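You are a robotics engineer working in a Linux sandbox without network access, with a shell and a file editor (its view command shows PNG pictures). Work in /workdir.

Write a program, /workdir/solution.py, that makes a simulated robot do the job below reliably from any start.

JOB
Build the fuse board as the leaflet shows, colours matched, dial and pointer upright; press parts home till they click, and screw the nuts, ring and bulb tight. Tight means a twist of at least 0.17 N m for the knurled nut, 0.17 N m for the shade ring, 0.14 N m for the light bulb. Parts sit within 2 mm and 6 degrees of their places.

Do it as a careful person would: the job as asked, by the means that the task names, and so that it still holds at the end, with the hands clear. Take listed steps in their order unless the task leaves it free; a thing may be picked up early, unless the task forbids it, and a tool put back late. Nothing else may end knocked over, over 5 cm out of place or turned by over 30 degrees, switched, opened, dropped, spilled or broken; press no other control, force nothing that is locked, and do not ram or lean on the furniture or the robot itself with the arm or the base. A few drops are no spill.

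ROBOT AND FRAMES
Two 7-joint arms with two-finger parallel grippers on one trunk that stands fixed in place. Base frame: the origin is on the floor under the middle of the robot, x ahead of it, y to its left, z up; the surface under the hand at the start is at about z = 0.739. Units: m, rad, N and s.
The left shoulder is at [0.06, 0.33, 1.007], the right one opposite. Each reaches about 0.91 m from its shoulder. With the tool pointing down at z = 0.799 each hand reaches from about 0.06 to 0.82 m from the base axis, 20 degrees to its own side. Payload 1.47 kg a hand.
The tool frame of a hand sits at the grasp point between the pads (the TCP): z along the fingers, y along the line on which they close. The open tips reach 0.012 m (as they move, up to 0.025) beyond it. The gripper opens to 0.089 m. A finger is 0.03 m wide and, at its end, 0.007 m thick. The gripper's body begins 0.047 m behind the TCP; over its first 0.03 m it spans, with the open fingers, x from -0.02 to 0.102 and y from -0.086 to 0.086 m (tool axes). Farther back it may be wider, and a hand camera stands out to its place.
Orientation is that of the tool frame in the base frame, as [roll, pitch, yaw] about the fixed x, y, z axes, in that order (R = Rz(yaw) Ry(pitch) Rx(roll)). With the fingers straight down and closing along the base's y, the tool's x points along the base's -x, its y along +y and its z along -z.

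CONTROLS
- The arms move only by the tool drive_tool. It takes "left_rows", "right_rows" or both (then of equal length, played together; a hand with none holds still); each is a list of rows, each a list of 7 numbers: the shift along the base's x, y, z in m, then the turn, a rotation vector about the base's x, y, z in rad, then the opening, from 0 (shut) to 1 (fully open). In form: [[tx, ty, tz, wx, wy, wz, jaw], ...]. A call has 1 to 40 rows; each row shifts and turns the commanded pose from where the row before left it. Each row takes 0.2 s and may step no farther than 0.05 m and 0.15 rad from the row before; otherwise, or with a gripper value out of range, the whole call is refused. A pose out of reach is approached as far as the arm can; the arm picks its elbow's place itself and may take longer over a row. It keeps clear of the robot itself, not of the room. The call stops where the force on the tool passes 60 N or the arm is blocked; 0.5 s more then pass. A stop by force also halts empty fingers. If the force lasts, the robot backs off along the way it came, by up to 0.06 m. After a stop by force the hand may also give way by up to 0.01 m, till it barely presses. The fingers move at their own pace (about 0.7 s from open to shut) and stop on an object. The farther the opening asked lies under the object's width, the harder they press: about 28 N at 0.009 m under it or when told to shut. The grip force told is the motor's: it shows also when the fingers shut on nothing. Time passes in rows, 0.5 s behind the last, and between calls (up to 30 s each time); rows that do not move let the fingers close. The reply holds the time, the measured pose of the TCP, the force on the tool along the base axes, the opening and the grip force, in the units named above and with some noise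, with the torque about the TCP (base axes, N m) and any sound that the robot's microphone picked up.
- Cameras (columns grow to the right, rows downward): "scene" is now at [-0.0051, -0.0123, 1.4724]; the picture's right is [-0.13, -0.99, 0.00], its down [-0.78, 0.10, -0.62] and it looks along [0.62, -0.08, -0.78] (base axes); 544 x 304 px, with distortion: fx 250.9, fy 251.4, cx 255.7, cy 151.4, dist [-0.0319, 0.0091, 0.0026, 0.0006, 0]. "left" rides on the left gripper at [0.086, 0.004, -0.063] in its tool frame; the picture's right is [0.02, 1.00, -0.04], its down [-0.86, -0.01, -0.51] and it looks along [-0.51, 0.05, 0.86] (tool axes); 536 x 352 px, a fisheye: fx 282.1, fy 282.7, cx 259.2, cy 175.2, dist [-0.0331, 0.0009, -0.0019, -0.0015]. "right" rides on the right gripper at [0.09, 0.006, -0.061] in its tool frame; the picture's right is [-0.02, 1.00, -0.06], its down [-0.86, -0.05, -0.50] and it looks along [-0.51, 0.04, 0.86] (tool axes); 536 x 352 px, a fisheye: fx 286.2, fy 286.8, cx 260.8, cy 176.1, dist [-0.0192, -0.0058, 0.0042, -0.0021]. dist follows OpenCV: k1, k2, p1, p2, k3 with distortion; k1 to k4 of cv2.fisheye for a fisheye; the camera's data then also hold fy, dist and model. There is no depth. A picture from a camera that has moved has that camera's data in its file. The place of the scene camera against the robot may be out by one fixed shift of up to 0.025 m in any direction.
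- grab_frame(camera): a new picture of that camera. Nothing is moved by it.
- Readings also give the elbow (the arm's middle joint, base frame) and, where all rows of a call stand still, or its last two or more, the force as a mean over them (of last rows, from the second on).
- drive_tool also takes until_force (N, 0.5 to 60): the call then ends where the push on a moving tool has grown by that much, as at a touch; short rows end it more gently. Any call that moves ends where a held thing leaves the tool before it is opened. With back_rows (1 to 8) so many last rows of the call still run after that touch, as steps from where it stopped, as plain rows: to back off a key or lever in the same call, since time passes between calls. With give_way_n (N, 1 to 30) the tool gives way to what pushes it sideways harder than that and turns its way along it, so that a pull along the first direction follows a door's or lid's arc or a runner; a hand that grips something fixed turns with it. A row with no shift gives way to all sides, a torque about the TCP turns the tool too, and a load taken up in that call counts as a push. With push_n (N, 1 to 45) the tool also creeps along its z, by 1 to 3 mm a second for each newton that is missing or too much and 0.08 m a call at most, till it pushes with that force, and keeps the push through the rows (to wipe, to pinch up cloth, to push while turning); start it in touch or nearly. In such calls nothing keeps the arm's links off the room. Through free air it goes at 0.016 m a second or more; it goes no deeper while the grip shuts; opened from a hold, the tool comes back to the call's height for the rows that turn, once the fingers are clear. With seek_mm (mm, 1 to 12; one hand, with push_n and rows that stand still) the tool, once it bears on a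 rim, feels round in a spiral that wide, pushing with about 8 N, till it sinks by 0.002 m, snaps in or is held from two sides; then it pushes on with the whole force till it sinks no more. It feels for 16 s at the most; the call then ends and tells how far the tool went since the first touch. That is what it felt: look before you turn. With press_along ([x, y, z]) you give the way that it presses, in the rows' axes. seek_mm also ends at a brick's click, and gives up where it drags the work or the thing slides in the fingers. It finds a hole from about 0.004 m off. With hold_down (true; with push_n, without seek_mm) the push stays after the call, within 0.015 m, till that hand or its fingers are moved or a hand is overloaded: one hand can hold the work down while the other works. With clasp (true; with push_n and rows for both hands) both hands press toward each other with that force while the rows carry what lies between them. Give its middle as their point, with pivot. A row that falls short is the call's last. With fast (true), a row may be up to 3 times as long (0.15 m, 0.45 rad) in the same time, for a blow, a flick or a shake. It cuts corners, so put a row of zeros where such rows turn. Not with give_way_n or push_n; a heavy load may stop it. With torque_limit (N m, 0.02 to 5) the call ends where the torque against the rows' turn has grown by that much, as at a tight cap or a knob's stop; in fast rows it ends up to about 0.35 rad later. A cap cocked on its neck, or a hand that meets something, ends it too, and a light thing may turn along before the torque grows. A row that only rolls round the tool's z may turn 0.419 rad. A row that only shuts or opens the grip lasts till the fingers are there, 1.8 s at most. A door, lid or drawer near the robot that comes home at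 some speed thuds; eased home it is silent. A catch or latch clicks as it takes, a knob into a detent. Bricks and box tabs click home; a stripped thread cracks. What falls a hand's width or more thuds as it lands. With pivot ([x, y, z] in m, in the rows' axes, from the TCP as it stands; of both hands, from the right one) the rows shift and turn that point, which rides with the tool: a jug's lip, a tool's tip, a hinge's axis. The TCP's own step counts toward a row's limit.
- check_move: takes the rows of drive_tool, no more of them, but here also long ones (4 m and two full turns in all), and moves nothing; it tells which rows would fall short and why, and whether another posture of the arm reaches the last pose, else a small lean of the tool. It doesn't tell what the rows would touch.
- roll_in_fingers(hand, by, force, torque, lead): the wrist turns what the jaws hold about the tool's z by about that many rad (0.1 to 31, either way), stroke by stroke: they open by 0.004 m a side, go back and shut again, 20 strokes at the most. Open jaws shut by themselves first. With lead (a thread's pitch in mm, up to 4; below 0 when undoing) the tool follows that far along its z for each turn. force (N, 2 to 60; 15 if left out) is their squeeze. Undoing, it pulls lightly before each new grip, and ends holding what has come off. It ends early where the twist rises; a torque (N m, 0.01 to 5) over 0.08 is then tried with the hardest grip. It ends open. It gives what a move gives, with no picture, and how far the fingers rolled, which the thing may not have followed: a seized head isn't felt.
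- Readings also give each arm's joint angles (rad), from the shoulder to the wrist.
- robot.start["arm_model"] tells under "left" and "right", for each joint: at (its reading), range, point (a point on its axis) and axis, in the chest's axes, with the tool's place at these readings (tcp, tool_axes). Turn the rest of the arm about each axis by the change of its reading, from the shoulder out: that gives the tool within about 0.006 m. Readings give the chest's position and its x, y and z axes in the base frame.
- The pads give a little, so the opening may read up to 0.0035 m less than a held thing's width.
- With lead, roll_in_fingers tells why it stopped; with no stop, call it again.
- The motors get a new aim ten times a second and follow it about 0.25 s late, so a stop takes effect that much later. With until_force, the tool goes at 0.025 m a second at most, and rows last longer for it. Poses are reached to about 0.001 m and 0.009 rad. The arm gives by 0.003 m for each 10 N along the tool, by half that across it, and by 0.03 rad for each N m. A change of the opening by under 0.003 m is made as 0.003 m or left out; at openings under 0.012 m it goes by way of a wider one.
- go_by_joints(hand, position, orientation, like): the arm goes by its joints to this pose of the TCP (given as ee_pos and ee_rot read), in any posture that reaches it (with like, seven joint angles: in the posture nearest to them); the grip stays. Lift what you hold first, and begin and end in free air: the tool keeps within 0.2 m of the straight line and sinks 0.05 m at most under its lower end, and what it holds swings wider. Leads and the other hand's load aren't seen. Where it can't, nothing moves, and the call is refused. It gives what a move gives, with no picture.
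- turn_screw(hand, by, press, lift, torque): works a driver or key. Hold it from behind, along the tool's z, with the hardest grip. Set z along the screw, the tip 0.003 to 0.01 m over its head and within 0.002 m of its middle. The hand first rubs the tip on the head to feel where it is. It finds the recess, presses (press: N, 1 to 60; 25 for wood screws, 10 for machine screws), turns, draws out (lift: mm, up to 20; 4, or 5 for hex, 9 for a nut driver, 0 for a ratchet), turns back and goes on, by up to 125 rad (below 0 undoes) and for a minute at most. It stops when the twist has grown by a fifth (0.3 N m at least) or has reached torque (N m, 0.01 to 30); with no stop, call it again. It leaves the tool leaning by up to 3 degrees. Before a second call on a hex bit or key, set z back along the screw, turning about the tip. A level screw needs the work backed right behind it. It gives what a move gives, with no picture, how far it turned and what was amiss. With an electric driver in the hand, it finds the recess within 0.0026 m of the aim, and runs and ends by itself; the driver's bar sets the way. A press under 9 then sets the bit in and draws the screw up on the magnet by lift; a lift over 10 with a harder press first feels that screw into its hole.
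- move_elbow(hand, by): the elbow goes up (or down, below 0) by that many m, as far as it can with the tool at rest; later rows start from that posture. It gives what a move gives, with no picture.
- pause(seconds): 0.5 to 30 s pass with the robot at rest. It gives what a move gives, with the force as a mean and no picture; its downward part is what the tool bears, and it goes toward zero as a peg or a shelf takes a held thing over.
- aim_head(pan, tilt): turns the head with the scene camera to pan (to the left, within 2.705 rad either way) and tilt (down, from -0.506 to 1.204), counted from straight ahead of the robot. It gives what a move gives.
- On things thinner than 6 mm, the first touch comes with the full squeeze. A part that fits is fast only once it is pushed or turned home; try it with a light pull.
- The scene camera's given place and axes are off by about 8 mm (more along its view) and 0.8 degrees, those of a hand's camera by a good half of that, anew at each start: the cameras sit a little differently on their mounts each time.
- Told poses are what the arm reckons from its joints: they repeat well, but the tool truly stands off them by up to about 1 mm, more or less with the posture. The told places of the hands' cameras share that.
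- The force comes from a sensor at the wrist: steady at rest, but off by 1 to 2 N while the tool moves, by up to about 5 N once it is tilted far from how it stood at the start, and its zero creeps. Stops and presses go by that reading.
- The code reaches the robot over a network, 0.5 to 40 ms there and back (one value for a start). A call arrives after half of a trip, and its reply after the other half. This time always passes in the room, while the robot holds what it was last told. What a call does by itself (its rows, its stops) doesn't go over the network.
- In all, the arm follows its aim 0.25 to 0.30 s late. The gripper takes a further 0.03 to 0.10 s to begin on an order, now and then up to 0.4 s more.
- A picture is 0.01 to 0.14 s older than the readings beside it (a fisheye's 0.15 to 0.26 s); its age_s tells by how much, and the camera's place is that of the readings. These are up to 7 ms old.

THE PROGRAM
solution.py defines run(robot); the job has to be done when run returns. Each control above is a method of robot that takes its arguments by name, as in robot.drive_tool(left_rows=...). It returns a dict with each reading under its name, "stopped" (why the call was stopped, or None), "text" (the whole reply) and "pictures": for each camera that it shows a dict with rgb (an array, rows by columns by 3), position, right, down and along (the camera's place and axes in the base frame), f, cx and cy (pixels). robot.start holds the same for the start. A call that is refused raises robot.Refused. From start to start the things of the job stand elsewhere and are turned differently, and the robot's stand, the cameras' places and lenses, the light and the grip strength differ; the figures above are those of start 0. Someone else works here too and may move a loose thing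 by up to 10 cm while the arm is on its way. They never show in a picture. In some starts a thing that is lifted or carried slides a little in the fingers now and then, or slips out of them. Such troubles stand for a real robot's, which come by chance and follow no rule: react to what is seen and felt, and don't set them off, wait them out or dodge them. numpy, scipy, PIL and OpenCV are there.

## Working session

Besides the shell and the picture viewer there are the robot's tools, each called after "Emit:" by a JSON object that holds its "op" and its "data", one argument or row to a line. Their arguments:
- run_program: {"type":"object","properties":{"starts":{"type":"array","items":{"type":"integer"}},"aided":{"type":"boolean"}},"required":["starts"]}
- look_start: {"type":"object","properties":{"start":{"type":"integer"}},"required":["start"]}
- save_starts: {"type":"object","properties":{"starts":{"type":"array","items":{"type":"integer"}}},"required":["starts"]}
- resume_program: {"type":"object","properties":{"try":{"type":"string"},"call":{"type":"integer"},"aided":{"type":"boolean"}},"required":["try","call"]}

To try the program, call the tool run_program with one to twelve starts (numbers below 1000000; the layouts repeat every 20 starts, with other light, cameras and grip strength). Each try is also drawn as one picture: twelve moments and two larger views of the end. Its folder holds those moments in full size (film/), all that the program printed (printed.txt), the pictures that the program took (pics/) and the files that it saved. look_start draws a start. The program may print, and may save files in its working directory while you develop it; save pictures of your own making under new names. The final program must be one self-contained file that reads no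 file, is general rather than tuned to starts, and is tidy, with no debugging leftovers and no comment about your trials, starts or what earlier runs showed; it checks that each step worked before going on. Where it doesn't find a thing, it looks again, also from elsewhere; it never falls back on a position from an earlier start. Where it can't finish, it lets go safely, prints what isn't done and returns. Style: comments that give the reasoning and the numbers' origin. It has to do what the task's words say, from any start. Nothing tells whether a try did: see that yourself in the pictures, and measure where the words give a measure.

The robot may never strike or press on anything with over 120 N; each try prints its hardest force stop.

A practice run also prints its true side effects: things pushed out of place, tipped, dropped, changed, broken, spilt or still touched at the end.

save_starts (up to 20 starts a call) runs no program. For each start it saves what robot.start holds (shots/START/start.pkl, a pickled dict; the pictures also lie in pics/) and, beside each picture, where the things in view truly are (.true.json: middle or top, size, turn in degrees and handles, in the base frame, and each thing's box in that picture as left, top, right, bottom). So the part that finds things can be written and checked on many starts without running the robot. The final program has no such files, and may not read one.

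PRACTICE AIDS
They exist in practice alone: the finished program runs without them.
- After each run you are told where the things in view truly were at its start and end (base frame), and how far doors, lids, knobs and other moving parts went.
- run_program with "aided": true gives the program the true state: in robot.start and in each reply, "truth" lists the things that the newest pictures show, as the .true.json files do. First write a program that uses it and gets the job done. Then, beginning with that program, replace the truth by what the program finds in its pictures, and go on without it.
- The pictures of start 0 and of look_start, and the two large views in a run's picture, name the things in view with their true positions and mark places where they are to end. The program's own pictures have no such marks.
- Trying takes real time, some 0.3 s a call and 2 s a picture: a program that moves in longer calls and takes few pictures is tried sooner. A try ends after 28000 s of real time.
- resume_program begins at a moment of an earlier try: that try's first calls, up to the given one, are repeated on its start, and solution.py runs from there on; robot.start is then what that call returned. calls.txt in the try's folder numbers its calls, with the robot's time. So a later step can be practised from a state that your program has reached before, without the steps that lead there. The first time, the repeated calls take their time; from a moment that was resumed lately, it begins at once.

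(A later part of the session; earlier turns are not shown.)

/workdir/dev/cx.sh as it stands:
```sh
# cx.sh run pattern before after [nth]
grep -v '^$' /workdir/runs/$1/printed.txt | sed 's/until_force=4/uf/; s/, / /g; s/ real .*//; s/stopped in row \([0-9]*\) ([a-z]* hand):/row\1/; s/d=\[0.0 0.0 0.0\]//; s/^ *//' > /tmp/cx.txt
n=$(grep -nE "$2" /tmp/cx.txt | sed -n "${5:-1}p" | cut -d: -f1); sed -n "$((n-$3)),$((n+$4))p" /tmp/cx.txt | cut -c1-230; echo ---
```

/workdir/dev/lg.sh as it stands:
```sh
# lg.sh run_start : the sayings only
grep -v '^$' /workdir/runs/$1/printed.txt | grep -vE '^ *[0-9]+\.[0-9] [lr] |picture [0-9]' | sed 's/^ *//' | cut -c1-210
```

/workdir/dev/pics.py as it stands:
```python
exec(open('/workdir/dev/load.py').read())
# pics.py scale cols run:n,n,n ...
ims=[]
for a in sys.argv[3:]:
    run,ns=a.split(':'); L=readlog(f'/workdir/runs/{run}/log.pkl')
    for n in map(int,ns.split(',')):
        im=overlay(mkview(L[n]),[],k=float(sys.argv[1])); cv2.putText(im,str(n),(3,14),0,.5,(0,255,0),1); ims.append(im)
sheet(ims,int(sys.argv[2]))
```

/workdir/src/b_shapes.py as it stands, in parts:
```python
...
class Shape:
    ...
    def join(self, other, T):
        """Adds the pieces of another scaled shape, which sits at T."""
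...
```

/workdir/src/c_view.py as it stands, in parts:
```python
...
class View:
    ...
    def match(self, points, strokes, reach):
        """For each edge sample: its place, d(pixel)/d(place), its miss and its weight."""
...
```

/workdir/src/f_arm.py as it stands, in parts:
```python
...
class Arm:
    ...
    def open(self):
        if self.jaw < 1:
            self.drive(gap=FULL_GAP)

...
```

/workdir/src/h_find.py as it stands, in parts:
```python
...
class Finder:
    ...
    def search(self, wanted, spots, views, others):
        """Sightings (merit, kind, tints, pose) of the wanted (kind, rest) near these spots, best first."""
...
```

```bash
cd /workdir && bash dev/lg.sh 017_start6 | grep -E 'found pilot|colours' | head -12; bash dev/lg.sh 017_start6 | grep -B16 -A9 'was not where' | cut -c1-170; bash dev/lg.sh 017_start6 | grep -B5 'has slid' | grep 'in hand'
```

```text
colours ('yellow', 'red', 'blue')
found pilot lamp [0.4616 0.1735 0.744 ] 0.75 tilt 79
found pilot lamp [0.4831 0.4053 0.744 ] 0.73 tilt 79
found pilot lamp [ 0.828  -0.0244  0.744 ] 0.59 tilt 79
found pilot lamp [ 0.4658 -0.1837  0.744 ] 0.64 tilt 0
found pilot lamp [ 0.4531 -0.1     0.744 ] 0.71 tilt 0
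found pilot lamp [0.4614 0.1739 0.744 ] 0.75 tilt 79
found pilot lamp [ 0.4528 -0.0991  0.744 ] 0.66 tilt 0
found pilot lamp [ 0.453  -0.0995  0.744 ] 0.69 tilt 0
found pilot lamp [0.4591 0.1744 0.744 ] 0.53 tilt 79
found pilot lamp [ 0.453  -0.1002  0.744 ] 0.69 tilt 0
found pilot lamp [ 0.4696 -0.2031  0.744 ] 0.58 tilt 0
board moved [-0.2 -0. ] 0.02 agree 0.86
seated TRUE-est(tool) [ 0.1 -0.1  0.6] tilt 0 yaw 137.0/-121
PRESS pilot lamp lean 0 touch 1.5 end 0.5 0
fastened pilot lamp yellow
===== pilot lamp
plan 2.60 right lean 57>-44 w27.4 o39.4 False [ 0.481  -0.1897  0.7842] ('blue', array([-0.6, -0.9,  1. ]))
confirm pilot lamp 0.65 [0.84 0.49 1.  ] rivals [('0.64', 79), ('0.52', 101), ('0.41', 179)] moved [-0.4  0. ] TRUE-est(tool) [ 0.2 -0.4  0.4] tilt 79 yaw 18.0/-163
plan 3.43 left lean 57>-44 w27.4 o39.4 False [0.3903 0.051  0.7842] ('blue', array([-0.5, -1. ,  1. ]))
confirm pilot lamp 0.70 [0.84 0.59 1.  ] rivals [('0.70', 79), ('0.56', 101), ('0.43', 179)] moved [0.7 0.4] TRUE-est(tool) [-0.2 -0.2 -0.2] tilt 79 yaw 18.0/-163
plan 3.34 left lean 57>-44 w27.4 o39.4 False [ 0.4715 -0.1597  0.7842] ('blue', array([-0.5, -1. ,  1. ]))
set down at -2.2
found pilot lamp [ 0.4658 -0.1837  0.744 ] 0.64 tilt 0
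===== pilot lamp
confirm pilot lamp 0.62 [0.49 0.72 1.  ] rivals [('0.63', 0), ('0.30', 101), ('0.29', 79)] moved [-0.4 -0.4] TRUE-est(tool) [0.4 0.5 0. ] tilt 0 yaw 85.0/79
confirm pilot lamp 0.02 [0.   0.04 1.  ] rivals [] moved [ 0.2 -0.3] TRUE-est(tool) [ 40. -62.  43.] tilt 0 yaw 87.0/79
found pilot lamp [ 0.4531 -0.1     0.744 ] 0.71 tilt 0
pilot lamp: it was not where it had been; trying again
===== pilot lamp
confirm pilot lamp 0.73 [0.63 0.82 1.  ] rivals [('0.73', 0), ('0.38', 179), ('0.32', 79)] moved [-0.2  0.5] TRUE-est(tool) [-0.2  0.3 -0.5] tilt 0 yaw 87.0/-126
confirm pilot lamp 0.58 [0.47 0.68 1.  ] rivals [('0.57', 0), ('0.28', 101), ('0.23', 179)] moved [ 0.4 -0.4] TRUE-est(tool) [-0.1  0.2 -0.3] tilt 0 yaw 87.0/-127
plan 0.10 right lean 0>0 w73.7 o85.7 False [0.385  0.0725 0.7706] None
confirm fuse base 0.69 [0.69 0.7  1.  ] rivals [('0.70', 0), ('0.57', 179), ('0.49', 90)] moved [-0.2  0.1] TRUE-est(tool) [-0.2  0.5  0.3] tilt 0 yaw -30.0/-30
plan 0.01 right lean 0>0 w73.7 o85.7 False [0.385  0.0725 0.7706] None
set down at 1.2
pilot lamp: no grip suited it; trying again
===== pilot lamp
in hand [0.58 0.51 0.27 0.34 0.1 ] px 0.5 TRUE-est(tool) [ 0.3 -0.4  0.2] tilt 0 yaw -122.0/-103
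in hand [0.73 0.67 0.76 0.5  0.14] px 3.9 TRUE-est(tool) [ 0.5 -0.2 -0.3] tilt 0 yaw 160.0/178
in hand [0.64 0.57 0.29 0.22 0.07] px 1.0 TRUE-est(tool) [-0.3  0.5  0.5] tilt 0 yaw -121.0/-104
in hand [0.71 0.64 0.75 0.53 0.13] px 4.0 TRUE-est(tool) [-0.2  0.4  0.1] tilt 0 yaw 161.0/178
```

```bash
cd /workdir && cat > dev/inhand.py <<'EOF'
import sys,glob,re
n=0
for d in sorted(sum([glob.glob('/workdir/runs/%s_start*'%r) for r in sys.argv[1:]],[])):
    L=[l.strip() for l in open(d+'/printed.txt') if l.strip()]; name='';k=0
    for l in L:
        if l.startswith('====='): name=l[6:]; k=0
        if l.startswith('in hand'):
            px=float(re.search(r'px ([\d.]+)',l).group(1)); m=re.search(r'tool\) \[(.*?)\]',l); e=[float(x) for x in m.group(1).split()] if m else None; n+=1
            if px>(3.5,2.3)[k>0] or (e and max(map(abs,e))>2): print(d[14:],name[-7:],k,re.sub(' +',' ',l[8:].split('TRUE')[0]),e,'was',prev if k else '')
            prev=l[8:20]; k+=1
print(n)
EOF
python3 dev/inhand.py 017
```

```text
017_start0 se base 1 [0.71 0.72 0.4 0.19 0.21] px 3.1  [0.2, -0.1, 0.1] was [0.72 0.67 0
017_start0 se base 1 [0.69 0.7 0.38 0.18 0.21] px 3.3  [0.5, -0.8, -1.0] was [0.72 0.68 0
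017_start0 se base 1 [0.7 0.71 0.34 0.17 0.2 ] px 2.9  [-0.0, -0.2, -0.6] was [0.73 0.69 0
017_start13 or knob 1 [0.75 0.68 0.31 0.48 0.34] px 1.2  [0.7, -2.3, 0.6] was [0.57 0.5  0
017_start13 se base 1 [0.49 0.71 0.55 0.42 0.49] px 3.3  [-0.2, 0.2, 2.5] was [0.78 0.71 0
017_start2 le bush 1 [0.76 0.72 0.46 0.68 0.28] px 2.6  [0.6, -0.1, -1.5] was [0.73 0.66 0
017_start5 se base 1 [0.81 0.74 0.34 0.34 0.17] px 2.4  [-0.0, 0.3, -0.2] was [0.75 0.69 0
017_start5 se base 1 [0.37 0.43 0.56 0.3 0.23] px 8.0  [-0.8, -0.5, 3.0] was [0.78 0.76 0
017_start5 se base 1 [0.32 0.27 0.7 0.22 0.32] px 8.0  [1.0, 0.1, 4.6] was [0.75 0.73 0
017_start5 se base 1 [0.4 0.41 0.75 0.29 0.28] px 7.9  [0.7, -0.3, 3.6] was [0.76 0.69 0
017_start6 le bush 1 [0.73 0.67 0.76 0.5 0.14] px 3.9  [0.5, -0.2, -0.3] was [0.58 0.51 0
017_start6 le bush 1 [0.71 0.64 0.75 0.53 0.13] px 4.0  [-0.2, 0.4, 0.1] was [0.64 0.57 0
017_start9 or knob 1 [0.38 0.46 0.85 0.36 0.28] px 7.8  [0.9, -0.1, 7.1] was [0.95 0.88 0
017_start9 or knob 0 [0.92 0.85 0.63 0.53 0.19] px 0.4  [2.5, 0.4, 0.7] was 
017_start9 se base 0 [0.59 0.68 0.28 0.26 0.22] px 4.9  [-0.8, 0.3, 1.3] was 
017_start9 se base 1 [0.28 0.29 0.64 0.36 0.17] px 7.9  [-1.2, -0.4, 4.1] was [0.73 0.72 0
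017_start9 se base 0 [0.6 0.8 0.25 0.24 0.25] px 6.5  [-0.3, 0.2, 0.7] was 
017_start9 se base 0 [0.62 0.73 0.22 0.25 0.23] px 5.3  [-0.1, 0.4, 0.7] was 
017_start9 led nut 0 [0.67 0.6 0.25 0.13 0.18] px 0.7  [372.0, -94.3, 2.1] was 
017_start9 led nut 1 [0.83 0.96 0.96 0.4 0.29] px 4.1 None was [0.64 0.58 0
017_start9 ht bulb 0 [0.41 0.37 0.43 0.3 0.34] px 8.6 None was 
201
```

```bash
cd /workdir && for r in 0 9 13; do echo "#### $r"; grep -v '^$' runs/017_start$r/printed.txt | sed -n '/fastened lamp holder/,$p' | grep -E 'roll_|heard|PRESS|twists|insert|trying|fastened|plan|worked|board moved' | sed 's/^ *//; s/by=31 torque=[0-9.]* lead=[0-9.]*//; s/the twist at the wrist rose to the torque asked for/TORQUE/' | cut -c1-210 | head -42; done
```

```text
#### 0
fastened lamp holder None
plan 0.35 right lean 0>0 w40.2 o52.2 True [ 0.7335 -0.2191  0.8124] None
plan 0.35 right lean 0>0 w40.2 o52.2 True [ 0.7335 -0.2191  0.8124] None
board moved [-0.2  0.9] -0.02 agree 0.70
worked from 15.3 to 0.9
insert left 12.3 of 27.4
1897.0 r roll_  [732.5, -218.0, 814.3] F [0.5, -0.3, -0.5] g59.6 TORQUE fingers rolled: 10.455 strokes: 5 stopped: the twist at the wrist rose to the torque asked for
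twists [0.25 0.24]
board moved [0.  0.3] -0.2 agree 0.64
PRESS shade ring lean 0 touch 2.5 end 2.5 0
fastened shade ring None
plan 0.69 right lean -18>60 w42.5 o54.5 True [ 0.7258 -0.2066  0.8505] None
plan 0.67 right lean -18>60 w42.5 o54.5 True [ 0.7258 -0.2066  0.8505] None
board moved [ 0.8 -0.6] 0.16 agree 0.80
worked from 3.8 to -0.7
insert left 10.7 of 18.0
board moved [-0.4 -0. ] -0.23 agree 0.78
2009.2 r roll_  [733.0, -218.8, 859.1] F [0.3, -0.3, -0.2] g42.5 it has come off its thread and is still held heard: pop fingers rolled: 11.17 strokes: 6 stopped: it has come off its thread and is still held
2010.2 r drive d=[0.0, 0.0, 0.0] [733.0, -218.8, 859.0] F [0.7, -0.3, -0.4] g53.9  heard: snap
twists [0.03 0.03 0.03 0.02 0.03 0.03 0.02 0.03 0.03 0.03 0.03 0.03 0.03 0.03 0.03]
2041.6 r roll_  [733.8, -219.5, 858.5] F [0.3, -0.4, -0.5] g62.7 TORQUE fingers rolled: 2.199 strokes: 3 stopped: the twist at the wrist rose to the torque asked for
twists [0.2 0.2]
board moved [0.2 0.7] 0.09 agree 0.64
PRESS light bulb lean 0 touch -1.1 end -1.1 0
fastened light bulb None
#### 9
fastened lamp holder None
plan 0.36 right lean 0>0 w45.0 o57.0 True [ 0.6654 -0.0911  0.8203] None
plan 0.36 right lean 0>0 w45.0 o57.0 True [ 0.6654 -0.0911  0.8203] None
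board moved [ 0.1 -0. ] 0.02 agree 0.75
worked from 17.1 to -0.7
insert left 12.0 of 30.7
1994.9 r roll_  [665.8, -91.9, 822.3] F [0.1, -1.3, -0.6] g67.2 TORQUE fingers rolled: 11.432 strokes: 6 stopped: the twist at the wrist rose to the torque asked for
twists [0.14 0.2  0.54 0.52]
board moved [-0.8  0.2] 0.04 agree 0.71
PRESS shade ring lean 0 touch 2.3 end 2.3 0
fastened shade ring None
plan 0.72 left lean 33>-45 w47.5 o59.5 True [ 0.6601 -0.0813  0.8676] None
plan 0.60 left lean 33>-45 w47.5 o59.5 True [ 0.6601 -0.0813  0.8676] None
light bulb: it is not held as planned; trying again
plan 0.60 left lean 33>-45 w47.5 o59.5 True [ 0.6601 -0.0813  0.8676] None
plan 0.65 left lean 33>-45 w47.5 o59.5 True [ 0.6601 -0.0813  0.8676] None
board moved [ 1.2 -0.8] -0.22 agree 0.77
worked from 5.5 to 0.8
insert left 13.4 of 20.1
board moved [-0.1 -0.2] -0.02 agree 0.71
2084.1 r roll_  [665.2, -92.1, 877.8] F [0.1, -1.0, -0.4] g46.7 it has come off its thread and is still held heard: pop fingers rolled: 1.047 strokes: 1 stopped: it has come off its thread and is still held
2085.1 r drive d=[0.0, 0.0, 0.0] [665.2, -92.1, 877.8] F [0.2, -1.1, -0.7] g59.7  heard: snap
twists [0.01 0.01 0.01 0.01 0.01 0.   0.01 0.01 0.01 0.01 0.01 0.01 0.01 0.   0.01]
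board moved [-0.6  1.5] 0.24 agree 0.72
PRESS light bulb lean 0 touch 5.8 end 5.8 0
board moved [0.1 0. ] 0.0 agree 0.72
2180.0 r roll_  [665.6, -91.5, 870.3] F [0.2, -0.8, -0.2] g69.2 TORQUE fingers rolled: 12.305 strokes: 6 stopped: the twist at the wrist rose to the torque asked for
twists [0.09 0.09 0.08 0.1  0.5  0.53]
board moved [-0.5 -0.4] -0.08 agree 0.75
PRESS light bulb lean 0 touch -1.5 end -1.5 0
fastened light bulb None
#### 13
fastened lamp holder None
plan 1.47 right lean 0>0 w40.5 o52.5 False [ 0.375  -0.0525  0.7628] None
plan 1.54 right lean 0>0 w40.5 o52.5 False [ 0.375  -0.0525  0.7628] None
plan 0.52 left lean 0>0 w40.5 o52.5 True [0.5595 0.2044 0.8095] None
plan 0.47 left lean 0>0 w40.5 o52.5 True [0.5595 0.2044 0.8095] None
board moved [-0.2  0.1] -0.04 agree 0.73
insert left 10.7 of 27.6
1708.8 l roll_  [560.3, 204.2, 814.2] F [-0.1, -0.1, 1.2] g40.0 it has come off its thread and is still held heard: pop fingers rolled: 5.411 strokes: 2 stopped: it has come off its thread and is still held
1709.8 l drive d=[0.0, 0.0, 0.0] [560.4, 204.3, 814.1] F [0.1, -0.2, 1.3] g52.5  heard: snap
twists [0.01 0.01 0.01 0.02 0.01 0.01 0.   0.   0.01 0.01 0.02 0.03 0.03 0.03 0.03]
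1771.9 l roll_  [559.5, 204.9, 812.0] F [-0.2, -0.3, 1.2] g60.0 TORQUE fingers rolled: 7.557 strokes: 5 stopped: the twist at the wrist rose to the torque asked for
twists [0.2  0.51 0.54]
board moved [-0.2 -0. ] -0.03 agree 0.73
PRESS shade ring lean 0 touch 2.2 end 2.2 0
fastened shade ring None
plan 1.94 right lean 12>12 w42.8 o54.8 False [ 0.3824 -0.0586  0.7721] None
plan 1.88 right lean 12>12 w42.8 o54.8 False [ 0.3824 -0.0586  0.7721] None
plan 0.68 right lean -18>60 w42.8 o54.8 True [0.5589 0.1909 0.848 ] None
plan 0.69 right lean -18>60 w42.8 o54.8 True [0.5589 0.1909 0.848 ] None
board moved [-1.   0.7] 0.05 agree 0.81
worked from 3.6 to -0.4
insert left 11.0 of 18.1
board moved [-0.1  0. ] -0.12 agree 0.75
1929.4 l roll_  [559.6, 204.3, 862.2] F [0.0, -0.5, 1.3] g63.3  heard: pop fingers rolled: 17.453 strokes: 7
twists [-0.01  0.    0.01  0.    0.    0.    0.   -0.01  0.    0.    0.01  0.   -0.01 -0.01  0.01]
board moved [ 1.5 -0.9] 0.06 agree 0.70
PRESS light bulb lean 0 touch 4.3 end 3.2 -1
board moved [ 0.1 -0. ] -0.01 agree 0.73
PRESS light bulb lean 0 touch 3.0 end 3.4 -1
board moved [-0.1  0. ] 0.01 agree 0.72
PRESS light bulb lean 0 touch 3.1 end 3.1 -1
light bulb: it did not go home; trying again
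plan 2.54 left lean -38>41 w42.8 o54.8 False [ 0.4079 -0.0557  0.7687] None
plan 2.51 left lean -38>41 w42.8 o54.8 False [ 0.4079 -0.0557  0.7687] None
2033.7 l go_by DQ=[-0.08, -0.03, 0.1, -0.0, -0.05, -0.0, 0.04] [491.4, 111.4, 926.1] F [-0.5, -0.3, 0.4] g42.8  heard: pop
light bulb: something is in the way; trying again
plan 2.57 left lean -38>41 w42.8 o54.8 False [ 0.4079 -0.0557  0.7687] None
light bulb: it was not where it had been; trying again
plan 4.23 left lean 27>27 w42.8 o89.0 False [ 0.3875 -0.0734  0.7716] None
plan 4.19 left lean 27>27 w42.8 o89.0 False [ 0.3875 -0.0734  0.7716] None
plan 0.82 left lean -18>60 w42.8 o54.8 True [0.553 0.216 0.848] None
plan 0.76 left lean -18>60 w42.8 o54.8 True [0.5498 0.1948 0.848 ] None
```

```bash
cd /workdir && bash dev/cx.sh 017_start13 '1929.4' 8 2; bash dev/cx.sh 017_start13 'PRESS light bulb' 22 1; bash dev/cx.sh 017_start13 '2033.7' 12 22
```

```text
board moved [-0.1  0. ] -0.12 agree 0.75
seated 
1857.4 r go_by [299.9 -479.8 1080.3] F [-0.8 1.5 0.7] g88.5 
1860.5 l go_by [558.2 205.1 912.2] F [-0.1 -0.2 0.8] g34.0 
1861.2 l drive d=[-0.1 -0.1 0.0] [558.1 204.8 912.0] F [-0.1 -0.3 0.9] g54.8 
1862.0 l drive d=[0.0 0.2 0.2] [558.2 204.9 912.1] F [-0.1 -0.3 0.7] g54.8 
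1864.4 l drive uf d=[0.0 0.0 -41.9] [557.7 205.8 869.5] F [-0.1 -0.5 1.1] g54.8 
1865.8 l drive uf d=[0.5 -0.9 -7.3] [557.9 203.7 862.3] F [0.1 -0.4 1.1] g54.8 
1929.4 l roll_ by=31 torque=0.18200000000000002 lead=3.6 [559.6 204.3 862.2] F [0.0 -0.5 1.3] g63.3  heard: pop fingers rolled: 17.453 strokes: 7
SCREW light bulb went 0.1 None
1930.3 l drive  [559.6 204.2 862.2] F [0.0 -0.6 1.2] g55.3 
---
1944.2 l drive  [559.7 204.2 862.4] F [0.0 -0.6 1.1] g42.5 
1945.0 l drive  [559.7 204.1 862.4] F [-0.1 -0.5 1.3] g42.5 
1946.1 l drive  [559.7 204.1 862.4] F [-0.3 -0.5 1.2] g55.3 
twists [-0.01  0.    0.01  0.    0.    0.    0.   -0.01  0.    0.    0.01  0.   -0.01 -0.01  0.01]
1947.5 l drive d=[0.0 0.0 65.9] [558.8 204.9 927.8] F [-0.5 -0.9 1.2] g55.3 
1948.7 l drive  [559.0 204.8 928.2] F [-0.1 -0.6 1.2] g88.7 
1949.5 l drive  [559.0 204.8 928.1] F [-0.2 -0.7 1.3] g88.7 
picture 114
board moved [ 1.5 -0.9] 0.06 agree 0.70
seated 
1952.1 l go_by [559.3 203.8 943.8] F [-0.3 -0.8 1.2] g88.7 
1953.4 l drive d=[0.3 0.4 0.0] [559.8 204.1 943.9] F [-0.1 -0.7 1.2] g0.0 
1956.0 l drive uf d=[-0.2 0.1 -47.2] [559.8 204.7 896.3] F [-0.2 -0.6 1.1] g0.0 
1957.9 l drive uf d=[-0.2 -0.5 -14.6] [560.1 204.2 890.0] F [-0.2 -0.2 1.8] g0.0 row7 FORCE
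1959.1 l drive d=[-2.6 0.7 -6.0] [559.6 204.7 889.8] F [0.0 -0.4 11.1] g0.0 
1960.3 l drive d=[-2.5 0.6 -6.0] [558.9 204.4 888.8] F [-0.1 0.2 18.0] g0.0 
1961.5 l drive d=[-2.6 0.9 -6.0] [558.6 204.6 888.8] F [1.8 -1.2 27.4] g0.0 
1962.6 l drive d=[-1.6 0.2 -6.0] [558.6 204.7 888.7] F [-1.5 -0.4 38.3] g0.0 
1963.8 l drive d=[-3.3 0.6 -6.0] [558.4 204.8 888.7] F [-1.4 -0.4 48.2] g0.0 
1965.0 l drive d=[10.7 -2.9 25.5] [559.1 204.3 888.9] F [0.2 0.0 6.2] g0.0 
1965.8 l drive d=[1.2 -0.2 2.4] [559.2 204.3 888.9] F [-0.6 -0.3 3.8] g0.0 
1966.9 l drive uf d=[0.4 -0.1 -7.2] [559.2 204.3 888.9] F [-0.6 -0.4 1.9] g0.0 row3 FORCE
PRESS light bulb lean 0 touch 4.3 end 3.2 -1
1968.1 l drive d=[0.0 0.0 54.9] [559.3 203.9 943.7] F [-0.6 -0.6 1.3] g0.0 
---
2014.3 l drive d=[1.1 -0.8 0.5] [553.8 196.9 935.9] F [-0.6 -0.2 1.1] g54.8 
2017.5 l drive uf d=[-0.1 -0.0 -60.3] [553.2 197.0 876.2] F [-0.6 0.0 1.3] g54.8 
2020.3 l drive uf d=[0.5 -0.1 -20.6] [553.8 196.9 855.3] F [-0.5 -0.1 1.5] g54.8 
2021.8 l drive  [553.8 197.0 855.4] F [-0.5 0.0 1.3] g42.8 
2023.2 l drive until_force=8 d=[0.0 0.0 8.0] [553.7 197.1 863.3] F [-0.6 0.0 0.5] g42.8 
2024.5 l drive d=[0.0 0.0 80.0] [553.6 197.2 943.4] F [-0.5 0.0 0.7] g42.8 
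2026.1 l go_by [492.1 112.7 907.7] F [3.3 1.4 5.7] g42.8 
2027.7 l go_by [407.8 -56.1 848.6] F [-0.4 -0.7 0.4] g42.8 
2029.8 l drive uf d=[0.1 0.4 -71.9] [408.3 -55.7 820.9] F [-0.1 -0.5 1.5] g42.8 row8 FORCE
set down at 52.2
2031.0 l drive  [408.3 -55.6 820.9] F [-0.1 -0.8 1.4] g42.8 
2031.9 l drive d=[0.0 0.0 27.8] [408.3 -55.2 848.3] F [-0.1 -0.6 0.5] g42.8 
2033.7 l go_by DQ=[-0.08 -0.03 0.1 -0.0 -0.05 -0.0 0.04] [491.4 111.4 926.1] F [-0.5 -0.3 0.4] g42.8  heard: pop
2035.1 l go_by [553.6 196.7 935.8] F [-1.1 -0.4 0.5] g42.8 
2038.7 l drive uf d=[0.1 0.2 -72.2] [553.6 197.1 863.1] F [-0.4 -0.3 0.6] g42.8 
2040.5 l drive uf d=[0.1 -0.2 -11.5] [553.5 197.2 852.3] F [-0.8 -0.1 0.7] g42.8 
set down at -3.3
2041.5 l drive  [553.6 197.2 852.3] F [-0.7 -0.2 1.2] g55.3 
2043.1 l drive d=[0.0 0.0 83.3] [553.9 197.3 935.8] F [-0.6 -0.5 1.8] g55.3 
light bulb: something is in the way; trying again
2044.0 l drive  [553.9 197.1 935.8] F [-0.5 -0.2 1.3] g88.7 
===== light bulb
plan 2.57 left lean -38>41 w42.8 o54.8 False [ 0.4079 -0.0557  0.7687] None
2045.1 l go_by [554.0 197.8 935.9] F [-0.3 0.3 1.2] g88.7 
2045.9 l drive  [553.8 196.7 935.9] F [-0.4 -0.2 1.3] g88.7 
picture 118
confirm light bulb 0.18 [0.26 0.18 0.73] rivals [] moved [-0.3  0.3] 
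2048.4 l go_by [566.6 253.7 896.7] F [-0.2 -1.0 1.2] g88.7 
2049.2 l drive  [566.5 254.5 896.7] F [-0.1 -0.8 1.2] g88.7 
picture 119
2050.7 l go_by [566.7 266.8 892.3] F [-0.2 -0.9 1.3] g88.7 
2051.4 l drive  [566.5 266.7 892.4] F [-0.1 -0.9 1.4] g88.7 
picture 120
found light bulb [0.5402 0.1732 0.7735] 0.63 tilt 78
light bulb: it was not where it had been; trying again
---
```

```bash
cd /workdir && python3 dev/pics.py 1.1 2 017_start13:113,114,118,119
```

```text
(no output)
```

View /workdir/v/a.png

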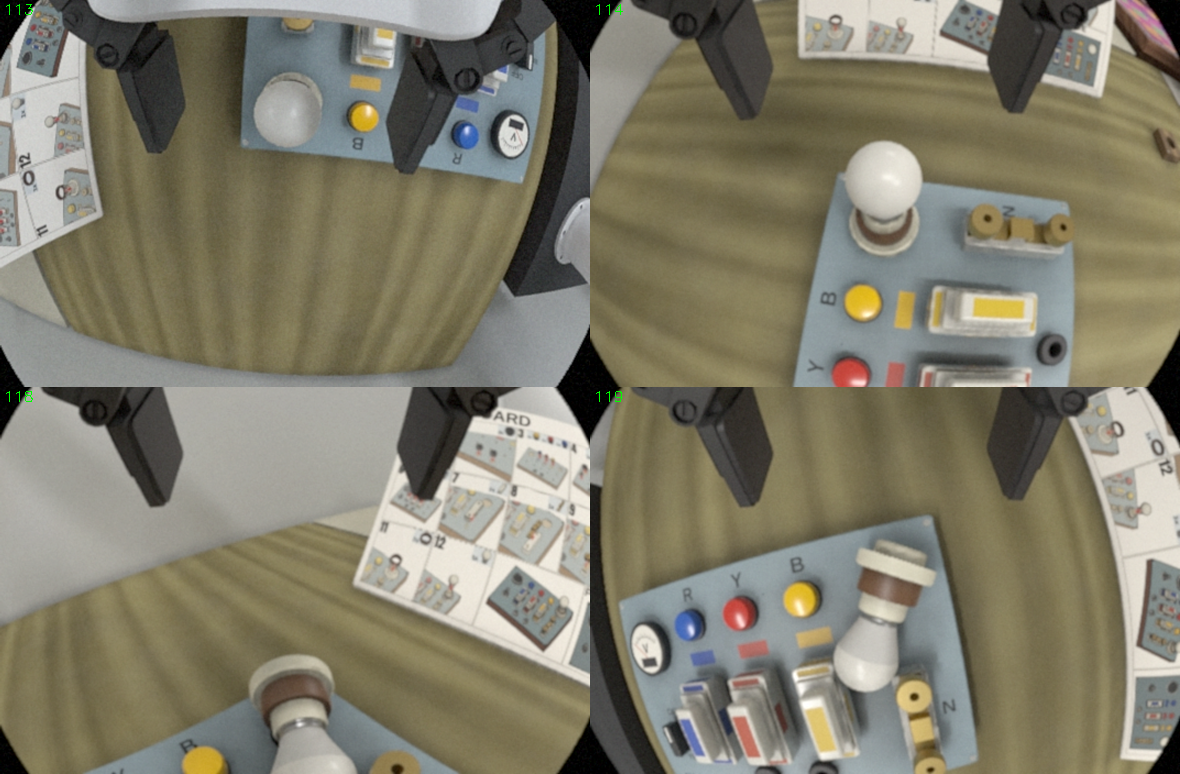

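```bash
cd /workdir && for r in 0 9 13; do grep -v '^$' runs/017_start$r/printed.txt | sed -n '/===== lamp holder/,$p' | grep -E -B1 'heard: snap' | head -2 | cut -c1-130;  grep SCREW runs/017_start$r/printed.txt | cut -c1-50 | tr '\n' ';'; echo; done; ls runs | tr '\n' ' '; grep -h 'roll_' runs/01[0-6]*/printed.txt | grep -vE 'lead=1.75' | sed 's/^ *//; s/the twist at the wrist rose to the torque asked for/TQ/g' | cut -c1-170; cat dev/raw.py dev/only.py
```

```text
1823.8 r drive until_force=4 d=[0.6, 0.0, -42.7] [734.5, -218.6, 815.1] F [0.3, -0.5, -0.2] g35.6 
1825.1 r drive until_force=4 d=[-1.0, -0.5, -9.9] [733.8, -218.5, 811.7] F [0.4, 0.2, -0.2] g35.6 stopped in row 4 (right hand): F
    SCREW knurled nut went 2.8 None;    SCREW knurled nut went 2.9 None;    SCREW knurled nut went 0.6 the twist at the wr;    SCREW knurled nut went 2.7 None;    SCREW knurled nut went 2.6 None;    SCREW knurled nut went 0.0 the twist at the wr;    SCREW shade ring went 3.5 the twist at the wri;    SCREW light bulb went 5.6 it has come off its ;    SCREW light bulb went 0.6 the twist at the wri;
1907.6 r drive d=[-2.9, -1.1, -6.0] [663.0, -92.1, 818.7] F [1.2, -0.7, 24.7] g38.4 
1909.1 r drive d=[-1.8, -0.7, -6.0] [663.2, -92.4, 813.1] F [4.9, -0.2, 25.4] g54.7  heard: snap
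    SCREW knurled nut went 3.5 None;    SCREW knurled nut went 3.6 None;    SCREW knurled nut went 1.4 the twist at the wr;    SCREW knurled nut went 2.6 None;    SCREW knurled nut went 3.6 None;    SCREW knurled nut went 1.7 the twist at the wr;    SCREW shade ring went 3.8 the twist at the wri;    SCREW light bulb went 0.0 it has come off its ;    SCREW light bulb went 5.9 the twist at the wri;
1633.8 l drive d=[-2.6, 0.7, -6.0] [559.6, 204.3, 808.8] F [-0.9, -0.6, 11.3] g36.0 
1635.7 l drive d=[-3.2, 0.6, -6.0] [558.3, 205.4, 807.4] F [-1.5, 0.1, 20.9] g37.2  heard: snap
    SCREW knurled nut went 4.5 None;    SCREW knurled nut went 2.2 None;    SCREW knurled nut went -0.4 the twist at the w;    SCREW knurled nut went 3.0 None;    SCREW knurled nut went 2.6 None;    SCREW knurled nut went 1.2 the twist at the wr;    SCREW shade ring went 1.9 it has come off its ;    SCREW shade ring went 2.2 the twist at the wri;    SCREW light bulb went 0.1 None;
002_start0 003_start0 005_start33 005_start5 006_start0 007_start33 007_start5 008_start0 008_start1 008_start2 008_start3 008_start4 008_start5 008_start6 008_start7 008_start8 008_start9 009_start10 009_start11 009_start12 009_start13 009_start14 009_start15 009_start16 009_start17 009_start18 009_start19 010_start13 010_start9 011_start0 011_start13 011_start5 011_start9 012_start5 013_start5 014_start0 015_start0 016_start13 017_start0 017_start13 017_start2 017_start5 017_start6 017_start9 1200.7 l roll_ by=31 force=15 torque=0.22 lead=1.25 [553.3, 136.6, 830.0] F [0.4, -0.5, 0.9] g35.5  fingers rolled: 15.882 strokes: 6
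163.1 r roll_ by=31 force=15 torque=0.22 lead=3 [740.6, -210.7, 813.3] F [0.0, -0.6, -0.1] g60.5 TQ fingers rolled: 10.437 strokes: 5 stopped: TQ
264.0 r roll_ by=31 force=15 torque=0.18 lead=3.6 [739.4, -211.2, 858.7] F [0.1, -0.5, -0.1] g62.0 TQ fingers rolled: 13.561 strokes: 7 stopped: TQ
236.7 l roll_ by=31 force=15 torque=0.22 lead=3 [559.5, 203.9, 810.5] F [0.1, -0.3, 0.9] g60.0 TQ heard: snap fingers rolled: 13.09 strokes: 7 stopped: TQ
188.2 r roll_ by=31 force=15 torque=0.22 lead=3 [661.1, -221.0, 818.8] F [-0.4, -0.4, -0.2] g64.4  fingers rolled: 20.769 strokes: 7
292.1 r roll_ by=31 force=15 torque=0.18 lead=3.6 [660.4, -220.4, 865.2] F [-0.6, -0.5, -0.1] g68.4  fingers rolled: 18.85 strokes: 7
279.5 r roll_ by=31 force=15 torque=0.22 lead=3 [661.3, -92.1, 828.1] F [0.2, 0.1, -0.2] g66.5  fingers rolled: 20.42 strokes: 7
import numpy as np
PLAIN = ('clock', 'left_', 'right_', 'chest', 'head pan', 'left joints', 'right joints', 'stops so far', 'stopped', 'hardest press')
class H:
    def __init__(s,robot,side,jaw): s.r,s.side,s.jaw=robot,side,jaw; s.show('start',robot.start)
    def show(s,tag,rep):
        s.rep=rep; n=s.side; s.p=np.array(rep[n+'_ee_pos'])*1000; s.F=np.array(rep[n+'_ft_force']); s.text=rep.get('text','')
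        print('%.1f'%rep['clock'],tag,s.p.round(1).tolist(),'yaw %.2f'%rep[n+'_ee_rot'][2],'F',rep[n+'_ft_force'],'T',rep[n+'_torque'],'g%.1f/%.0f'%(rep[n+'_finger_gap']*1000,rep[n+'_grasp_force']),(rep.get('stopped') or '')[:60],*[l for l in s.text.split('\n') if not l.startswith(PLAIN)],flush=True); return rep
    def d(s,x=0,y=0,z=0,wz=0,gap=None,n=1,**k):
        if gap is not None: s.jaw=gap/89
        return s.show('d%s%s'%([round(float(v),2) for v in (x,y,z,wz)],k or ''),s.r.drive_tool(**{s.side+'_rows':[[x/1000/n,y/1000/n,z/1000/n,0,0,wz/n,s.jaw]]*n},**k))
    def roll(s,**k):
        s.show('roll%s'%k,s.r.roll_in_fingers(hand=s.side,**k)); s.jaw=s.rep[s.side+'_finger_gap']/.089; return s.rep

_build = Job.build
def _only(self):
    self.scene.seats = [s for s in self.scene.seats if s.step.name in (HOLDER, RING, BULB)]
    _build(self)
Job.build = _only
```

```bash
cd /workdir && cat > dev/presses.py <<'EOF'
import sys,glob,re,collections
R=collections.defaultdict(list)
for d in sorted(sum([glob.glob('/workdir/runs/%s_start*'%r) for r in sys.argv[1:]],[])):
    L=[l.strip() for l in open(d+'/printed.txt') if l.strip()]; F=[];G=[];S=[]
    for l in L:
        if l.startswith('seated'): F=[];G=[];S=[]
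        m=re.search(r'F \[(.*?)\] g([\d.]+)',l)
        if m:
            f=[float(x) for x in m.group(1).split(',')]
            if 'until_force' in l or G: F.append(f[2]); G.append(float(m.group(2))); S.append((f[0]**2+f[1]**2)**.5)
        m=re.match(r'PRESS (.*) lean (\d+) touch (\S+) end (\S+) (\S+)',l)
        if m: R[m.group(1)].append('%s:%s%s>%s %.0fN%s%s%s'%(d.split('start')[1],'L%s '%m.group(2) if m.group(2)!='0' else '',m.group(3),m.group(4),max(F),' g+%.0f'%(max(G)-G[0]) if max(G)-G[0]>1 else '',' s%.0f'%max(S) if max(S)>7 else '',' !'+m.group(5) if m.group(5)!='0' else ''))
for k,v in R.items(): print(k,'|','; '.join(v))
EOF
python3 dev/presses.py 017; grep -n -A14 'def draw_holder' src/b_shapes.py;  grep -n -A12 'def draw_base' src/b_shapes.py; grep -n -A10 'def draw_meter' src/b_shapes.py
```

```text
cable bush | 0:1.5>0.5 21N; 0:1.5>0.2 14N; 13:0.8>-0.2 25N; 13:0.8>-0.2 38N; 2:0.9>-0.3 7N; 2:1.0>-0.3 7N; 5:1.2>-0.0 8N; 5:1.0>0.1 16N; 6:1.1>0.1 19N; 6:1.3>0.1 26N; 9:1.2>0.1 36N; 9:1.2>-0.2 29N
pilot lamp | 0:L8 1.7>0.6 15N; 0:L8 1.7>0.6 10N; 0:1.7>0.5 16N; 13:0.9>-0.1 12N; 13:1.4>0.3 14N; 13:1.3>0.2 12N; 5:1.3>0.5 25N; 5:1.3>0.2 31N; 5:1.3>0.3 33N; 6:1.5>0.5 24N; 6:L8 1.7>0.4 29N; 9:1.3>0.0 30N; 9:1.5>0.5 18N; 9:0.9>0.0 24N
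selector knob | 0:2.4>1.3 13N; 13:2.1>0.9 39N; 5:2.2>0.7 28N; 9:L8 2.4>1.3 23N
voltmeter | 0:L16 2.7>1.4 5N; 13:1.7>0.6 7N; 5:1.6>0.7 20N g+2; 9:2.1>1.1 28N g+2
fuse base | 0:2.0>0.7 14N; 0:1.8>0.6 13N; 0:L16 1.9>0.9 10N; 13:1.8>0.6 23N g+1; 13:1.0>0.1 16N; 13:1.6>0.6 19N; 5:1.6>-0.5 17N g+3; 5:1.7>0.5 17N; 5:0.4>0.6 20N g+15 !-1; 5:0.2>0.4 17N !-1; 5:0.4>0.4 33N g+8 s8 !-1; 5:0.6>0.6 38N g+3 !-1; 5:0.5>0.6 27N g+2 !-1; 5:0.2>0.3 13N !-1; 5:0.1>0.1 16N g+1 !-1; 5:0.2>0.3 13N s7 !-1; 5:0.0>-5.5 28N g+5 !-1; 5:0.2>0.3 16N !-1; 5:0.1>0.3 15N g+9 !-1; 5:0.0>0.1 13N g+2 !-1; 5:0.3>0.3 49N g+8 s7 !-1; 5:0.2>-5.5 30N g+7 !-1; 5:0.2>0.2 15N g+1 !-1; 5:0.0>0.1 16N g+12 !-1; 5:0.2>0.4 30N !-1; 5:0.2>0.3 19N g+2 !-1; 5:0.2>-19.8 31N g+18 s7 !-1; 5:0.5>0.5 22N g+4 !-1; 5:0.3>0.3 51N g+6 !-1; 5:0.2>0.1 18N g+6 !-1; 5:0.3>0.5 17N g+1 !-1; 5:0.1>0.1 18N g+13 !-1; 5:0.3>0.5 16N !-1; 9:1.3>0.6 15N; 9:1.3>1.5 12N !-1; 9:1.4>0.1 16N; 9:1.3>0.1 15N
fuse carrier | 0:10.4>0.7 8N; 0:6.0>0.8 7N; 0:10.8>0.8 14N; 13:10.7>0.8 17N; 13:6.9>0.5 12N; 13:10.7>0.9 17N; 9:11.0>1.4 21N; 9:10.9>1.1 22N; 9:10.9>1.0 20N
neutral block | 0:0.6>0.6 0N; 13:-0.2>-0.2 1N; 9:0.1>0.1 -0N
brass link | 0:0.8>0.8 0N; 13:0.5>0.5 2N; 9:0.8>0.8 0N
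knurled nut | 0:1.3>1.3 0N; 0:1.3>1.3 1N; 13:0.5>0.5 2N; 13:0.6>0.6 1N; 9:1.2>1.2 0N; 9:1.3>1.3 -0N
lamp holder | 0:2.5>2.5 -0N; 13:2.8>1.6 21N g+1; 9:3.1>2.0 25N g+14
shade ring | 0:2.5>2.5 1N; 13:2.2>2.2 1N; 9:2.3>2.3 -0N
light bulb | 0:-1.1>-1.1 0N; 13:4.3>3.2 48N !-1; 13:3.0>3.4 48N !-1; 13:3.1>3.1 48N !-1; 13:8.7>8.7 2N; 13:8.8>8.8 2N; 13:8.8>8.8 2N; 9:5.8>5.8 0N; 9:-1.5>-1.5 1N
255:def draw_holder():
256-    s = Shape().turned([(17, 0), (17, 9)], WHITE).turned([(27, 9), (27, 17.2), (26.3, 18)], WHITE)
257-    return s.turned([(16.1, 18), (16, 47)], WHITE).hole((0, 0, 47), 13.7)
258-
259-
260-def draw_ring():
261-    return Shape(2).turned([(21.2, 0), (21.3, 15.6)], BROWN).bore(16.7, 15.6, BROWN)
262-
263-
264-def draw_bulb():
265-    globe = [(22.6 * np.cos(a), 51 + 22.6 * np.sin(a)) for a in np.arange(-20, 90, 14) * DEG]
266-    s = Shape().turned([(9.2, 0), (12.7, 2.4), (12.7, 19)], STEEL)
267-    return s.turned([(13, 19), (14.3, 25)], WHITE).turned([(14.3, 25), *globe], WHITE)
268-
269-
216:def draw_base():
217-    s = Shape().box(32, 78, 0, 28.2, WHITE, 2.3)
218-    s.label((0, 0, 28.2), (19.6, 59.6, 0), Z, ANY)
219-    for side in (-1, 1):
220-        s.label((0, 34.2 * side, 28.2), (24, 5.8, 0), Z, TINT)
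221-        s.label((0, 39 * side, 18), (24, 0, 12), side * Y, TINT)
222-        s.label((16 * side, 0, 18), (0, 25, 12), side * X, TINT)
223-    return s
224-
225-
226-def draw_carrier():
227-    s = Shape().box(18, 57, 0, 16, WHITE, 0.6)
228-    for side in (-1, 1):
210:def draw_meter():
211-    s = Shape().turned([(21.2, 0), (22.5, 1.3), (22.5, 20)], BLACK)
212-    s.turned([(27, 20), (27, 32), (25.8, 33.2)], BLACK).hole((0, 0, 33.2), 23.3, paint=WHITE)
213-    return s.label((0, -13, 33.2), (23, 9, 0), Z, BLACK)
214-
215-
216-def draw_base():
217-    s = Shape().box(32, 78, 0, 28.2, WHITE, 2.3)
218-    s.label((0, 0, 28.2), (19.6, 59.6, 0), Z, ANY)
219-    for side in (-1, 1):
220-        s.label((0, 34.2 * side, 28.2), (24, 5.8, 0), Z, TINT)
```

```bash
cd /workdir && bash dev/cx.sh 017_start5 'heard: pop' 5 2; bash dev/cx.sh 017_start5 'PRESS fuse base' 12 0 3;  bash dev/cx.sh 017_start5 'PRESS fuse base' 9 0 4; bash dev/cx.sh 017_start9 'PRESS fuse base' 9 0 2
```

```text
770.8 r drive uf d=[0.3 -0.4 -20.5] [577.7 -37.9 798.3] F [-0.1 -0.1 0.6] g88.4 
772.2 r drive  [577.0 -37.9 798.4] F [-0.2 -0.1 0.6] g81.6 
773.0 r drive  [577.0 -37.9 798.4] F [0.0 -0.1 0.5] g81.6 
picture 69
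in hand [0.74 0.66 0.41 0.38 0.17] px 0.5 TRUE-est(tool) [-0.5  0.   0.2] tilt 0 yaw -90.0/90
774.4 r drive d=[0.0 0.0 80.0] [577.4 -38.7 877.7] F [-0.2 -0.4 -0.8] g81.6  heard: pop
775.2 r go_by [576.7 -95.7 878.9] F [-0.6 0.1 -0.8] g81.6 
776.0 r drive  [577.2 -95.9 878.8] F [-0.3 -0.1 -1.0] g81.6 
---
793.7 r drive d=[0.3 -0.1 0.3] [576.3 -96.3 873.4] F [-0.1 -0.1 0.2] g64.0 
796.0 r drive uf d=[0.4 -0.3 -43.3] [576.8 -96.5 829.5] F [-0.3 0.0 0.1] g64.0 
798.0 r drive uf d=[-0.1 -0.1 -10.9] [577.4 -96.3 823.0] F [-0.5 -0.6 1.2] g64.0 row6 FORCE
799.1 r drive d=[-2.5 -1.1 -6.0] [576.9 -96.3 822.7] F [-0.3 -0.4 8.6] g64.7 
800.8 r drive d=[-2.4 -1.0 -6.0] [574.9 -96.3 821.9] F [-0.7 0.6 12.3] g66.4 
802.5 r drive d=[-2.6 -0.5 -6.0] [573.2 -96.4 820.1] F [-1.3 0.3 19.8] g70.9 
804.3 r drive d=[-2.9 -0.7 -6.0] [572.6 -96.3 815.6] F [-1.0 1.3 20.2] g78.8 
806.1 r drive d=[4.1 2.7 10.5] [574.2 -96.4 820.5] F [-2.2 -2.0 16.7] g62.4 
808.1 r drive d=[2.8 1.0 8.5] [574.5 -96.1 822.1] F [-0.1 -0.8 3.3] g65.7 row1 the held thing left the tool
809.4 r drive d=[0.6 0.1 1.2] [574.6 -95.8 822.7] F [-1.5 -0.8 3.2] g64.4 
810.1 r drive d=[0.1 0.1 1.1] [575.4 -95.6 823.1] F [-0.9 -0.3 1.0] g64.0 
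811.2 r drive uf d=[1.3 -1.0 -4.5] [575.9 -95.6 823.2] F [-0.4 -0.4 1.2] g64.0 row3 FORCE
PRESS fuse base lean 0 touch 0.4 end 0.6 -1
---
817.7 r drive d=[-0.5 -0.6 0.3] [576.7 -97.5 873.7] F [-0.4 -0.1 0.2] g64.7 
818.4 r drive d=[0.1 1.0 -0.7] [576.6 -96.1 872.4] F [-0.3 -0.3 0.4] g64.7 
821.0 r drive uf d=[0.2 -0.4 -45.2] [576.8 -95.8 826.9] F [-0.3 -0.2 0.4] g64.7 
822.7 r drive uf d=[-0.0 -0.7 -8.3] [577.0 -96.0 822.8] F [-0.8 -0.1 1.2] g64.7 row5 FORCE
824.3 r drive d=[-2.5 -1.1 -6.0] [576.2 -96.2 823.9] F [-2.1 -0.3 10.8] g59.5 
826.0 r drive d=[-3.1 -1.2 -6.0] [574.4 -96.1 822.8] F [-2.7 0.5 16.8] g63.6 
827.9 r drive d=[-3.4 -0.8 -6.0] [572.8 -96.5 822.6] F [-0.9 -0.3 4.7] g62.8 row3 the held thing left the tool
829.1 r drive d=[0.7 0.3 1.9] [573.4 -96.5 822.5] F [0.6 -0.2 1.9] g65.7 
830.4 r drive uf d=[3.4 -0.0 -3.9] [575.0 -96.3 823.0] F [0.4 -0.7 2.0] g64.4 row3 FORCE
PRESS fuse base lean 0 touch 0.2 end 0.4 -1
---
seated TRUE-est(tool) [-0.1  0.4  3.4] tilt 0 yaw 87.0/-93
702.2 l drive d=[1.6 -1.3 6.3] [594.1 100.0 883.6] F [0.0 -0.3 0.2] g66.0 
703.0 l drive d=[0.3 -0.2 -0.6] [594.2 100.1 882.3] F [-0.2 -0.3 0.3] g66.0 
703.8 l drive d=[0.2 -0.3 0.7] [595.0 100.0 883.3] F [-0.2 0.0 -0.2] g66.0 
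706.2 l drive uf d=[-0.6 -0.2 -42.4] [593.8 99.8 840.6] F [0.1 -0.2 0.1] g66.0 
708.2 l drive uf d=[0.6 0.0 -12.2] [594.4 100.1 833.7] F [-0.1 -0.1 0.7] g66.0 row7 FORCE
710.0 l drive d=[-2.5 1.1 -6.0] [594.0 99.8 834.2] F [-3.3 0.9 12.2] g62.7 
711.1 l drive d=[-4.1 1.6 -6.0] [593.9 100.0 833.9] F [0.3 -0.1 1.4] g65.3 row1 the held thing left the tool
712.2 l drive uf d=[0.5 -0.2 -5.5] [594.0 100.0 833.9] F [-0.2 -0.2 1.1] g65.3 row3 FORCE
PRESS fuse base lean 0 touch 1.3 end 1.5 -1
---
```

```bash
cd /workdir && grep -hE 'PRESS|pressed' runs/01[0-5]*/printed.txt | grep -E 'base|holder|volt' | sed 's/^ *//' | cut -c1-90 | head -30; grep -n -A22 '    def press' runs/011_start0/solution.py | tail -26; n=$(grep -B3 'seated' runs/017_start13/printed.txt | grep -o 'picture [0-9]*' | cut -d' ' -f2 | tr '\n' ' '); echo $n; cat dev/crop.py
```

```text
PRESS voltmeter touch 1.4 end 0.1 True [-1.   0.   7.6]
PRESS fuse base touch 10.9 end 10.7 False [-1.3  0.2 49.6]
PRESS fuse base touch 1.1 end -0.3 True [ 1.4  0.7 21.7]
PRESS fuse base touch 1.7 end 0.5 True [ 1.8  0.3 20.9]
PRESS voltmeter touch 2.2 end 0.5 True [ 0.2 -2.3 26.8]
PRESS fuse base touch 1.2 end -0.2 True [-1.2 -1.4 20.8]
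PRESS fuse base touch 1.0 end -3.2 True [ 2.9  7.4 18.2]
PRESS fuse base touch 1.3 end -2.8 True [ 2.1  6.9 18.7]
PRESS lamp holder touch 0.8 end -0.6 False [-1.1  0.8  3.2]
PRESS lamp holder touch 1.6 end 0.1 True [-0.4  0.2 17.7]
PRESS lamp holder touch 2.1 end -4.2 True [ 2.9  0.7 21.3]
PRESS lamp holder touch 2.0 end -2.2 True [ 4.3  1.9 26.7]
899-        """
900-        joints = np.full((len(tools), 7), np.nan)
--
1827:    def press_home(self, part, arm, seat):
1828-        gap, above = seat.step.measure * self.mm, arm.tool[2, 3]
1829-        top = apply(self.scene.board @ seat.pose, part.kind.height * Z)
1830-        # A leaning finger touches with the lower corner of its end.
1831-        corner = -0.014 * np.sign(arm.tool[2, 0]) if abs(arm.tool[2, 0]) > 0.05 else 0
1832-        home = pose(top, arm.tool[:3, :3]) @ pose((-corner, 0, -fingertip(gap)))
1833-        arm.move(raised(home, above - home[2, 3]), gap=gap)
1834-        left = arm.feel_to(raised(home, -3 * MM), part.pose[2, 3] + part.kind.height - top[2] + 0.007) - 3 * MM
1835-        way, clicked = arm.press(FIRM, home[2, 3] - 6 * MM)
1836-        say('PRESS', part.kind.name, 'touch %.1f' % (left / MM), 'end %.1f' % ((arm.tool - home)[2, 3] / MM), clicked, arm.force)  # DEV
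1837-        arm.drive(-way)
1838-        arm.rise_to(above)
1839-
1840-    def screw_home(self, part, arm, seat):
1841-        name = part.kind.name
1842-        if name == BULB:
1843-            pinch = part.kind.pinches[0]
1844-            tools = part.pose @ pose((51 - 9) * self.mm * Z + fingertip(pinch.width) * Z) @ SPINS @ turn(np.pi * X)
1845-            joints = arm.postures(tools, 0.05)
1846-            best = np.nanargmin(np.abs(joints[:, 6]))
1847-            arm.drive(gap=FULL_GAP)
1848-            self.scene.furnish()
1849-            arm.travel(joints[best])
15 19 24 29 34 38 42 46 50 57 62 67 72 76 84 95 99 103 108 113 114 115 116 125 126 127 128 129 130
exec(open('/workdir/dev/load.py').read())
# crop.py depth(mm along tool z) half(mm) size cols run:n,n ...
ims=[]
for a in sys.argv[5:]:
    run,ns=a.split(':'); L=readlog(f'/workdir/runs/{run}/log.pkl')
    for n in map(int,ns.split(',')):
        v=mkview(L[n]); im=overlay(v,[],crop=(apply(v.tool,float(sys.argv[1])*MM*Z),float(sys.argv[2])*MM),size=int(sys.argv[3])); cv2.putText(im,run[9:]+':'+str(n),(3,14),0,.5,(0,255,0),1); ims.append(im)
sheet(ims,int(sys.argv[4]))
```

```bash
cd /workdir && grep -n -A14 '^STEPS' runs/011_start0/solution.py | cut -c1-110 | grep -E 'BASE|METER|HOLDER'; python3 dev/crop.py 90 55 330 4 017_start13:38,42,46,103
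```

```text
1292-         Step(METER, [METER_AT], -20, 20, 20, PRESS, 42),
1293-         Step(BASE, [(x, FUSE_Y) for x in WAYS], 0, 10, 0, PRESS, 19),
1298-         Step(HOLDER, [HOLDER_AT], -9, 9, 9, PRESS, 22),
1299-         Step(RING, [HOLDER_AT], 9, 29, 1, SCREW, 3),
1300-         Step(BULB, [HOLDER_AT], 19, 19, 19, SCREW, 3.6))
```

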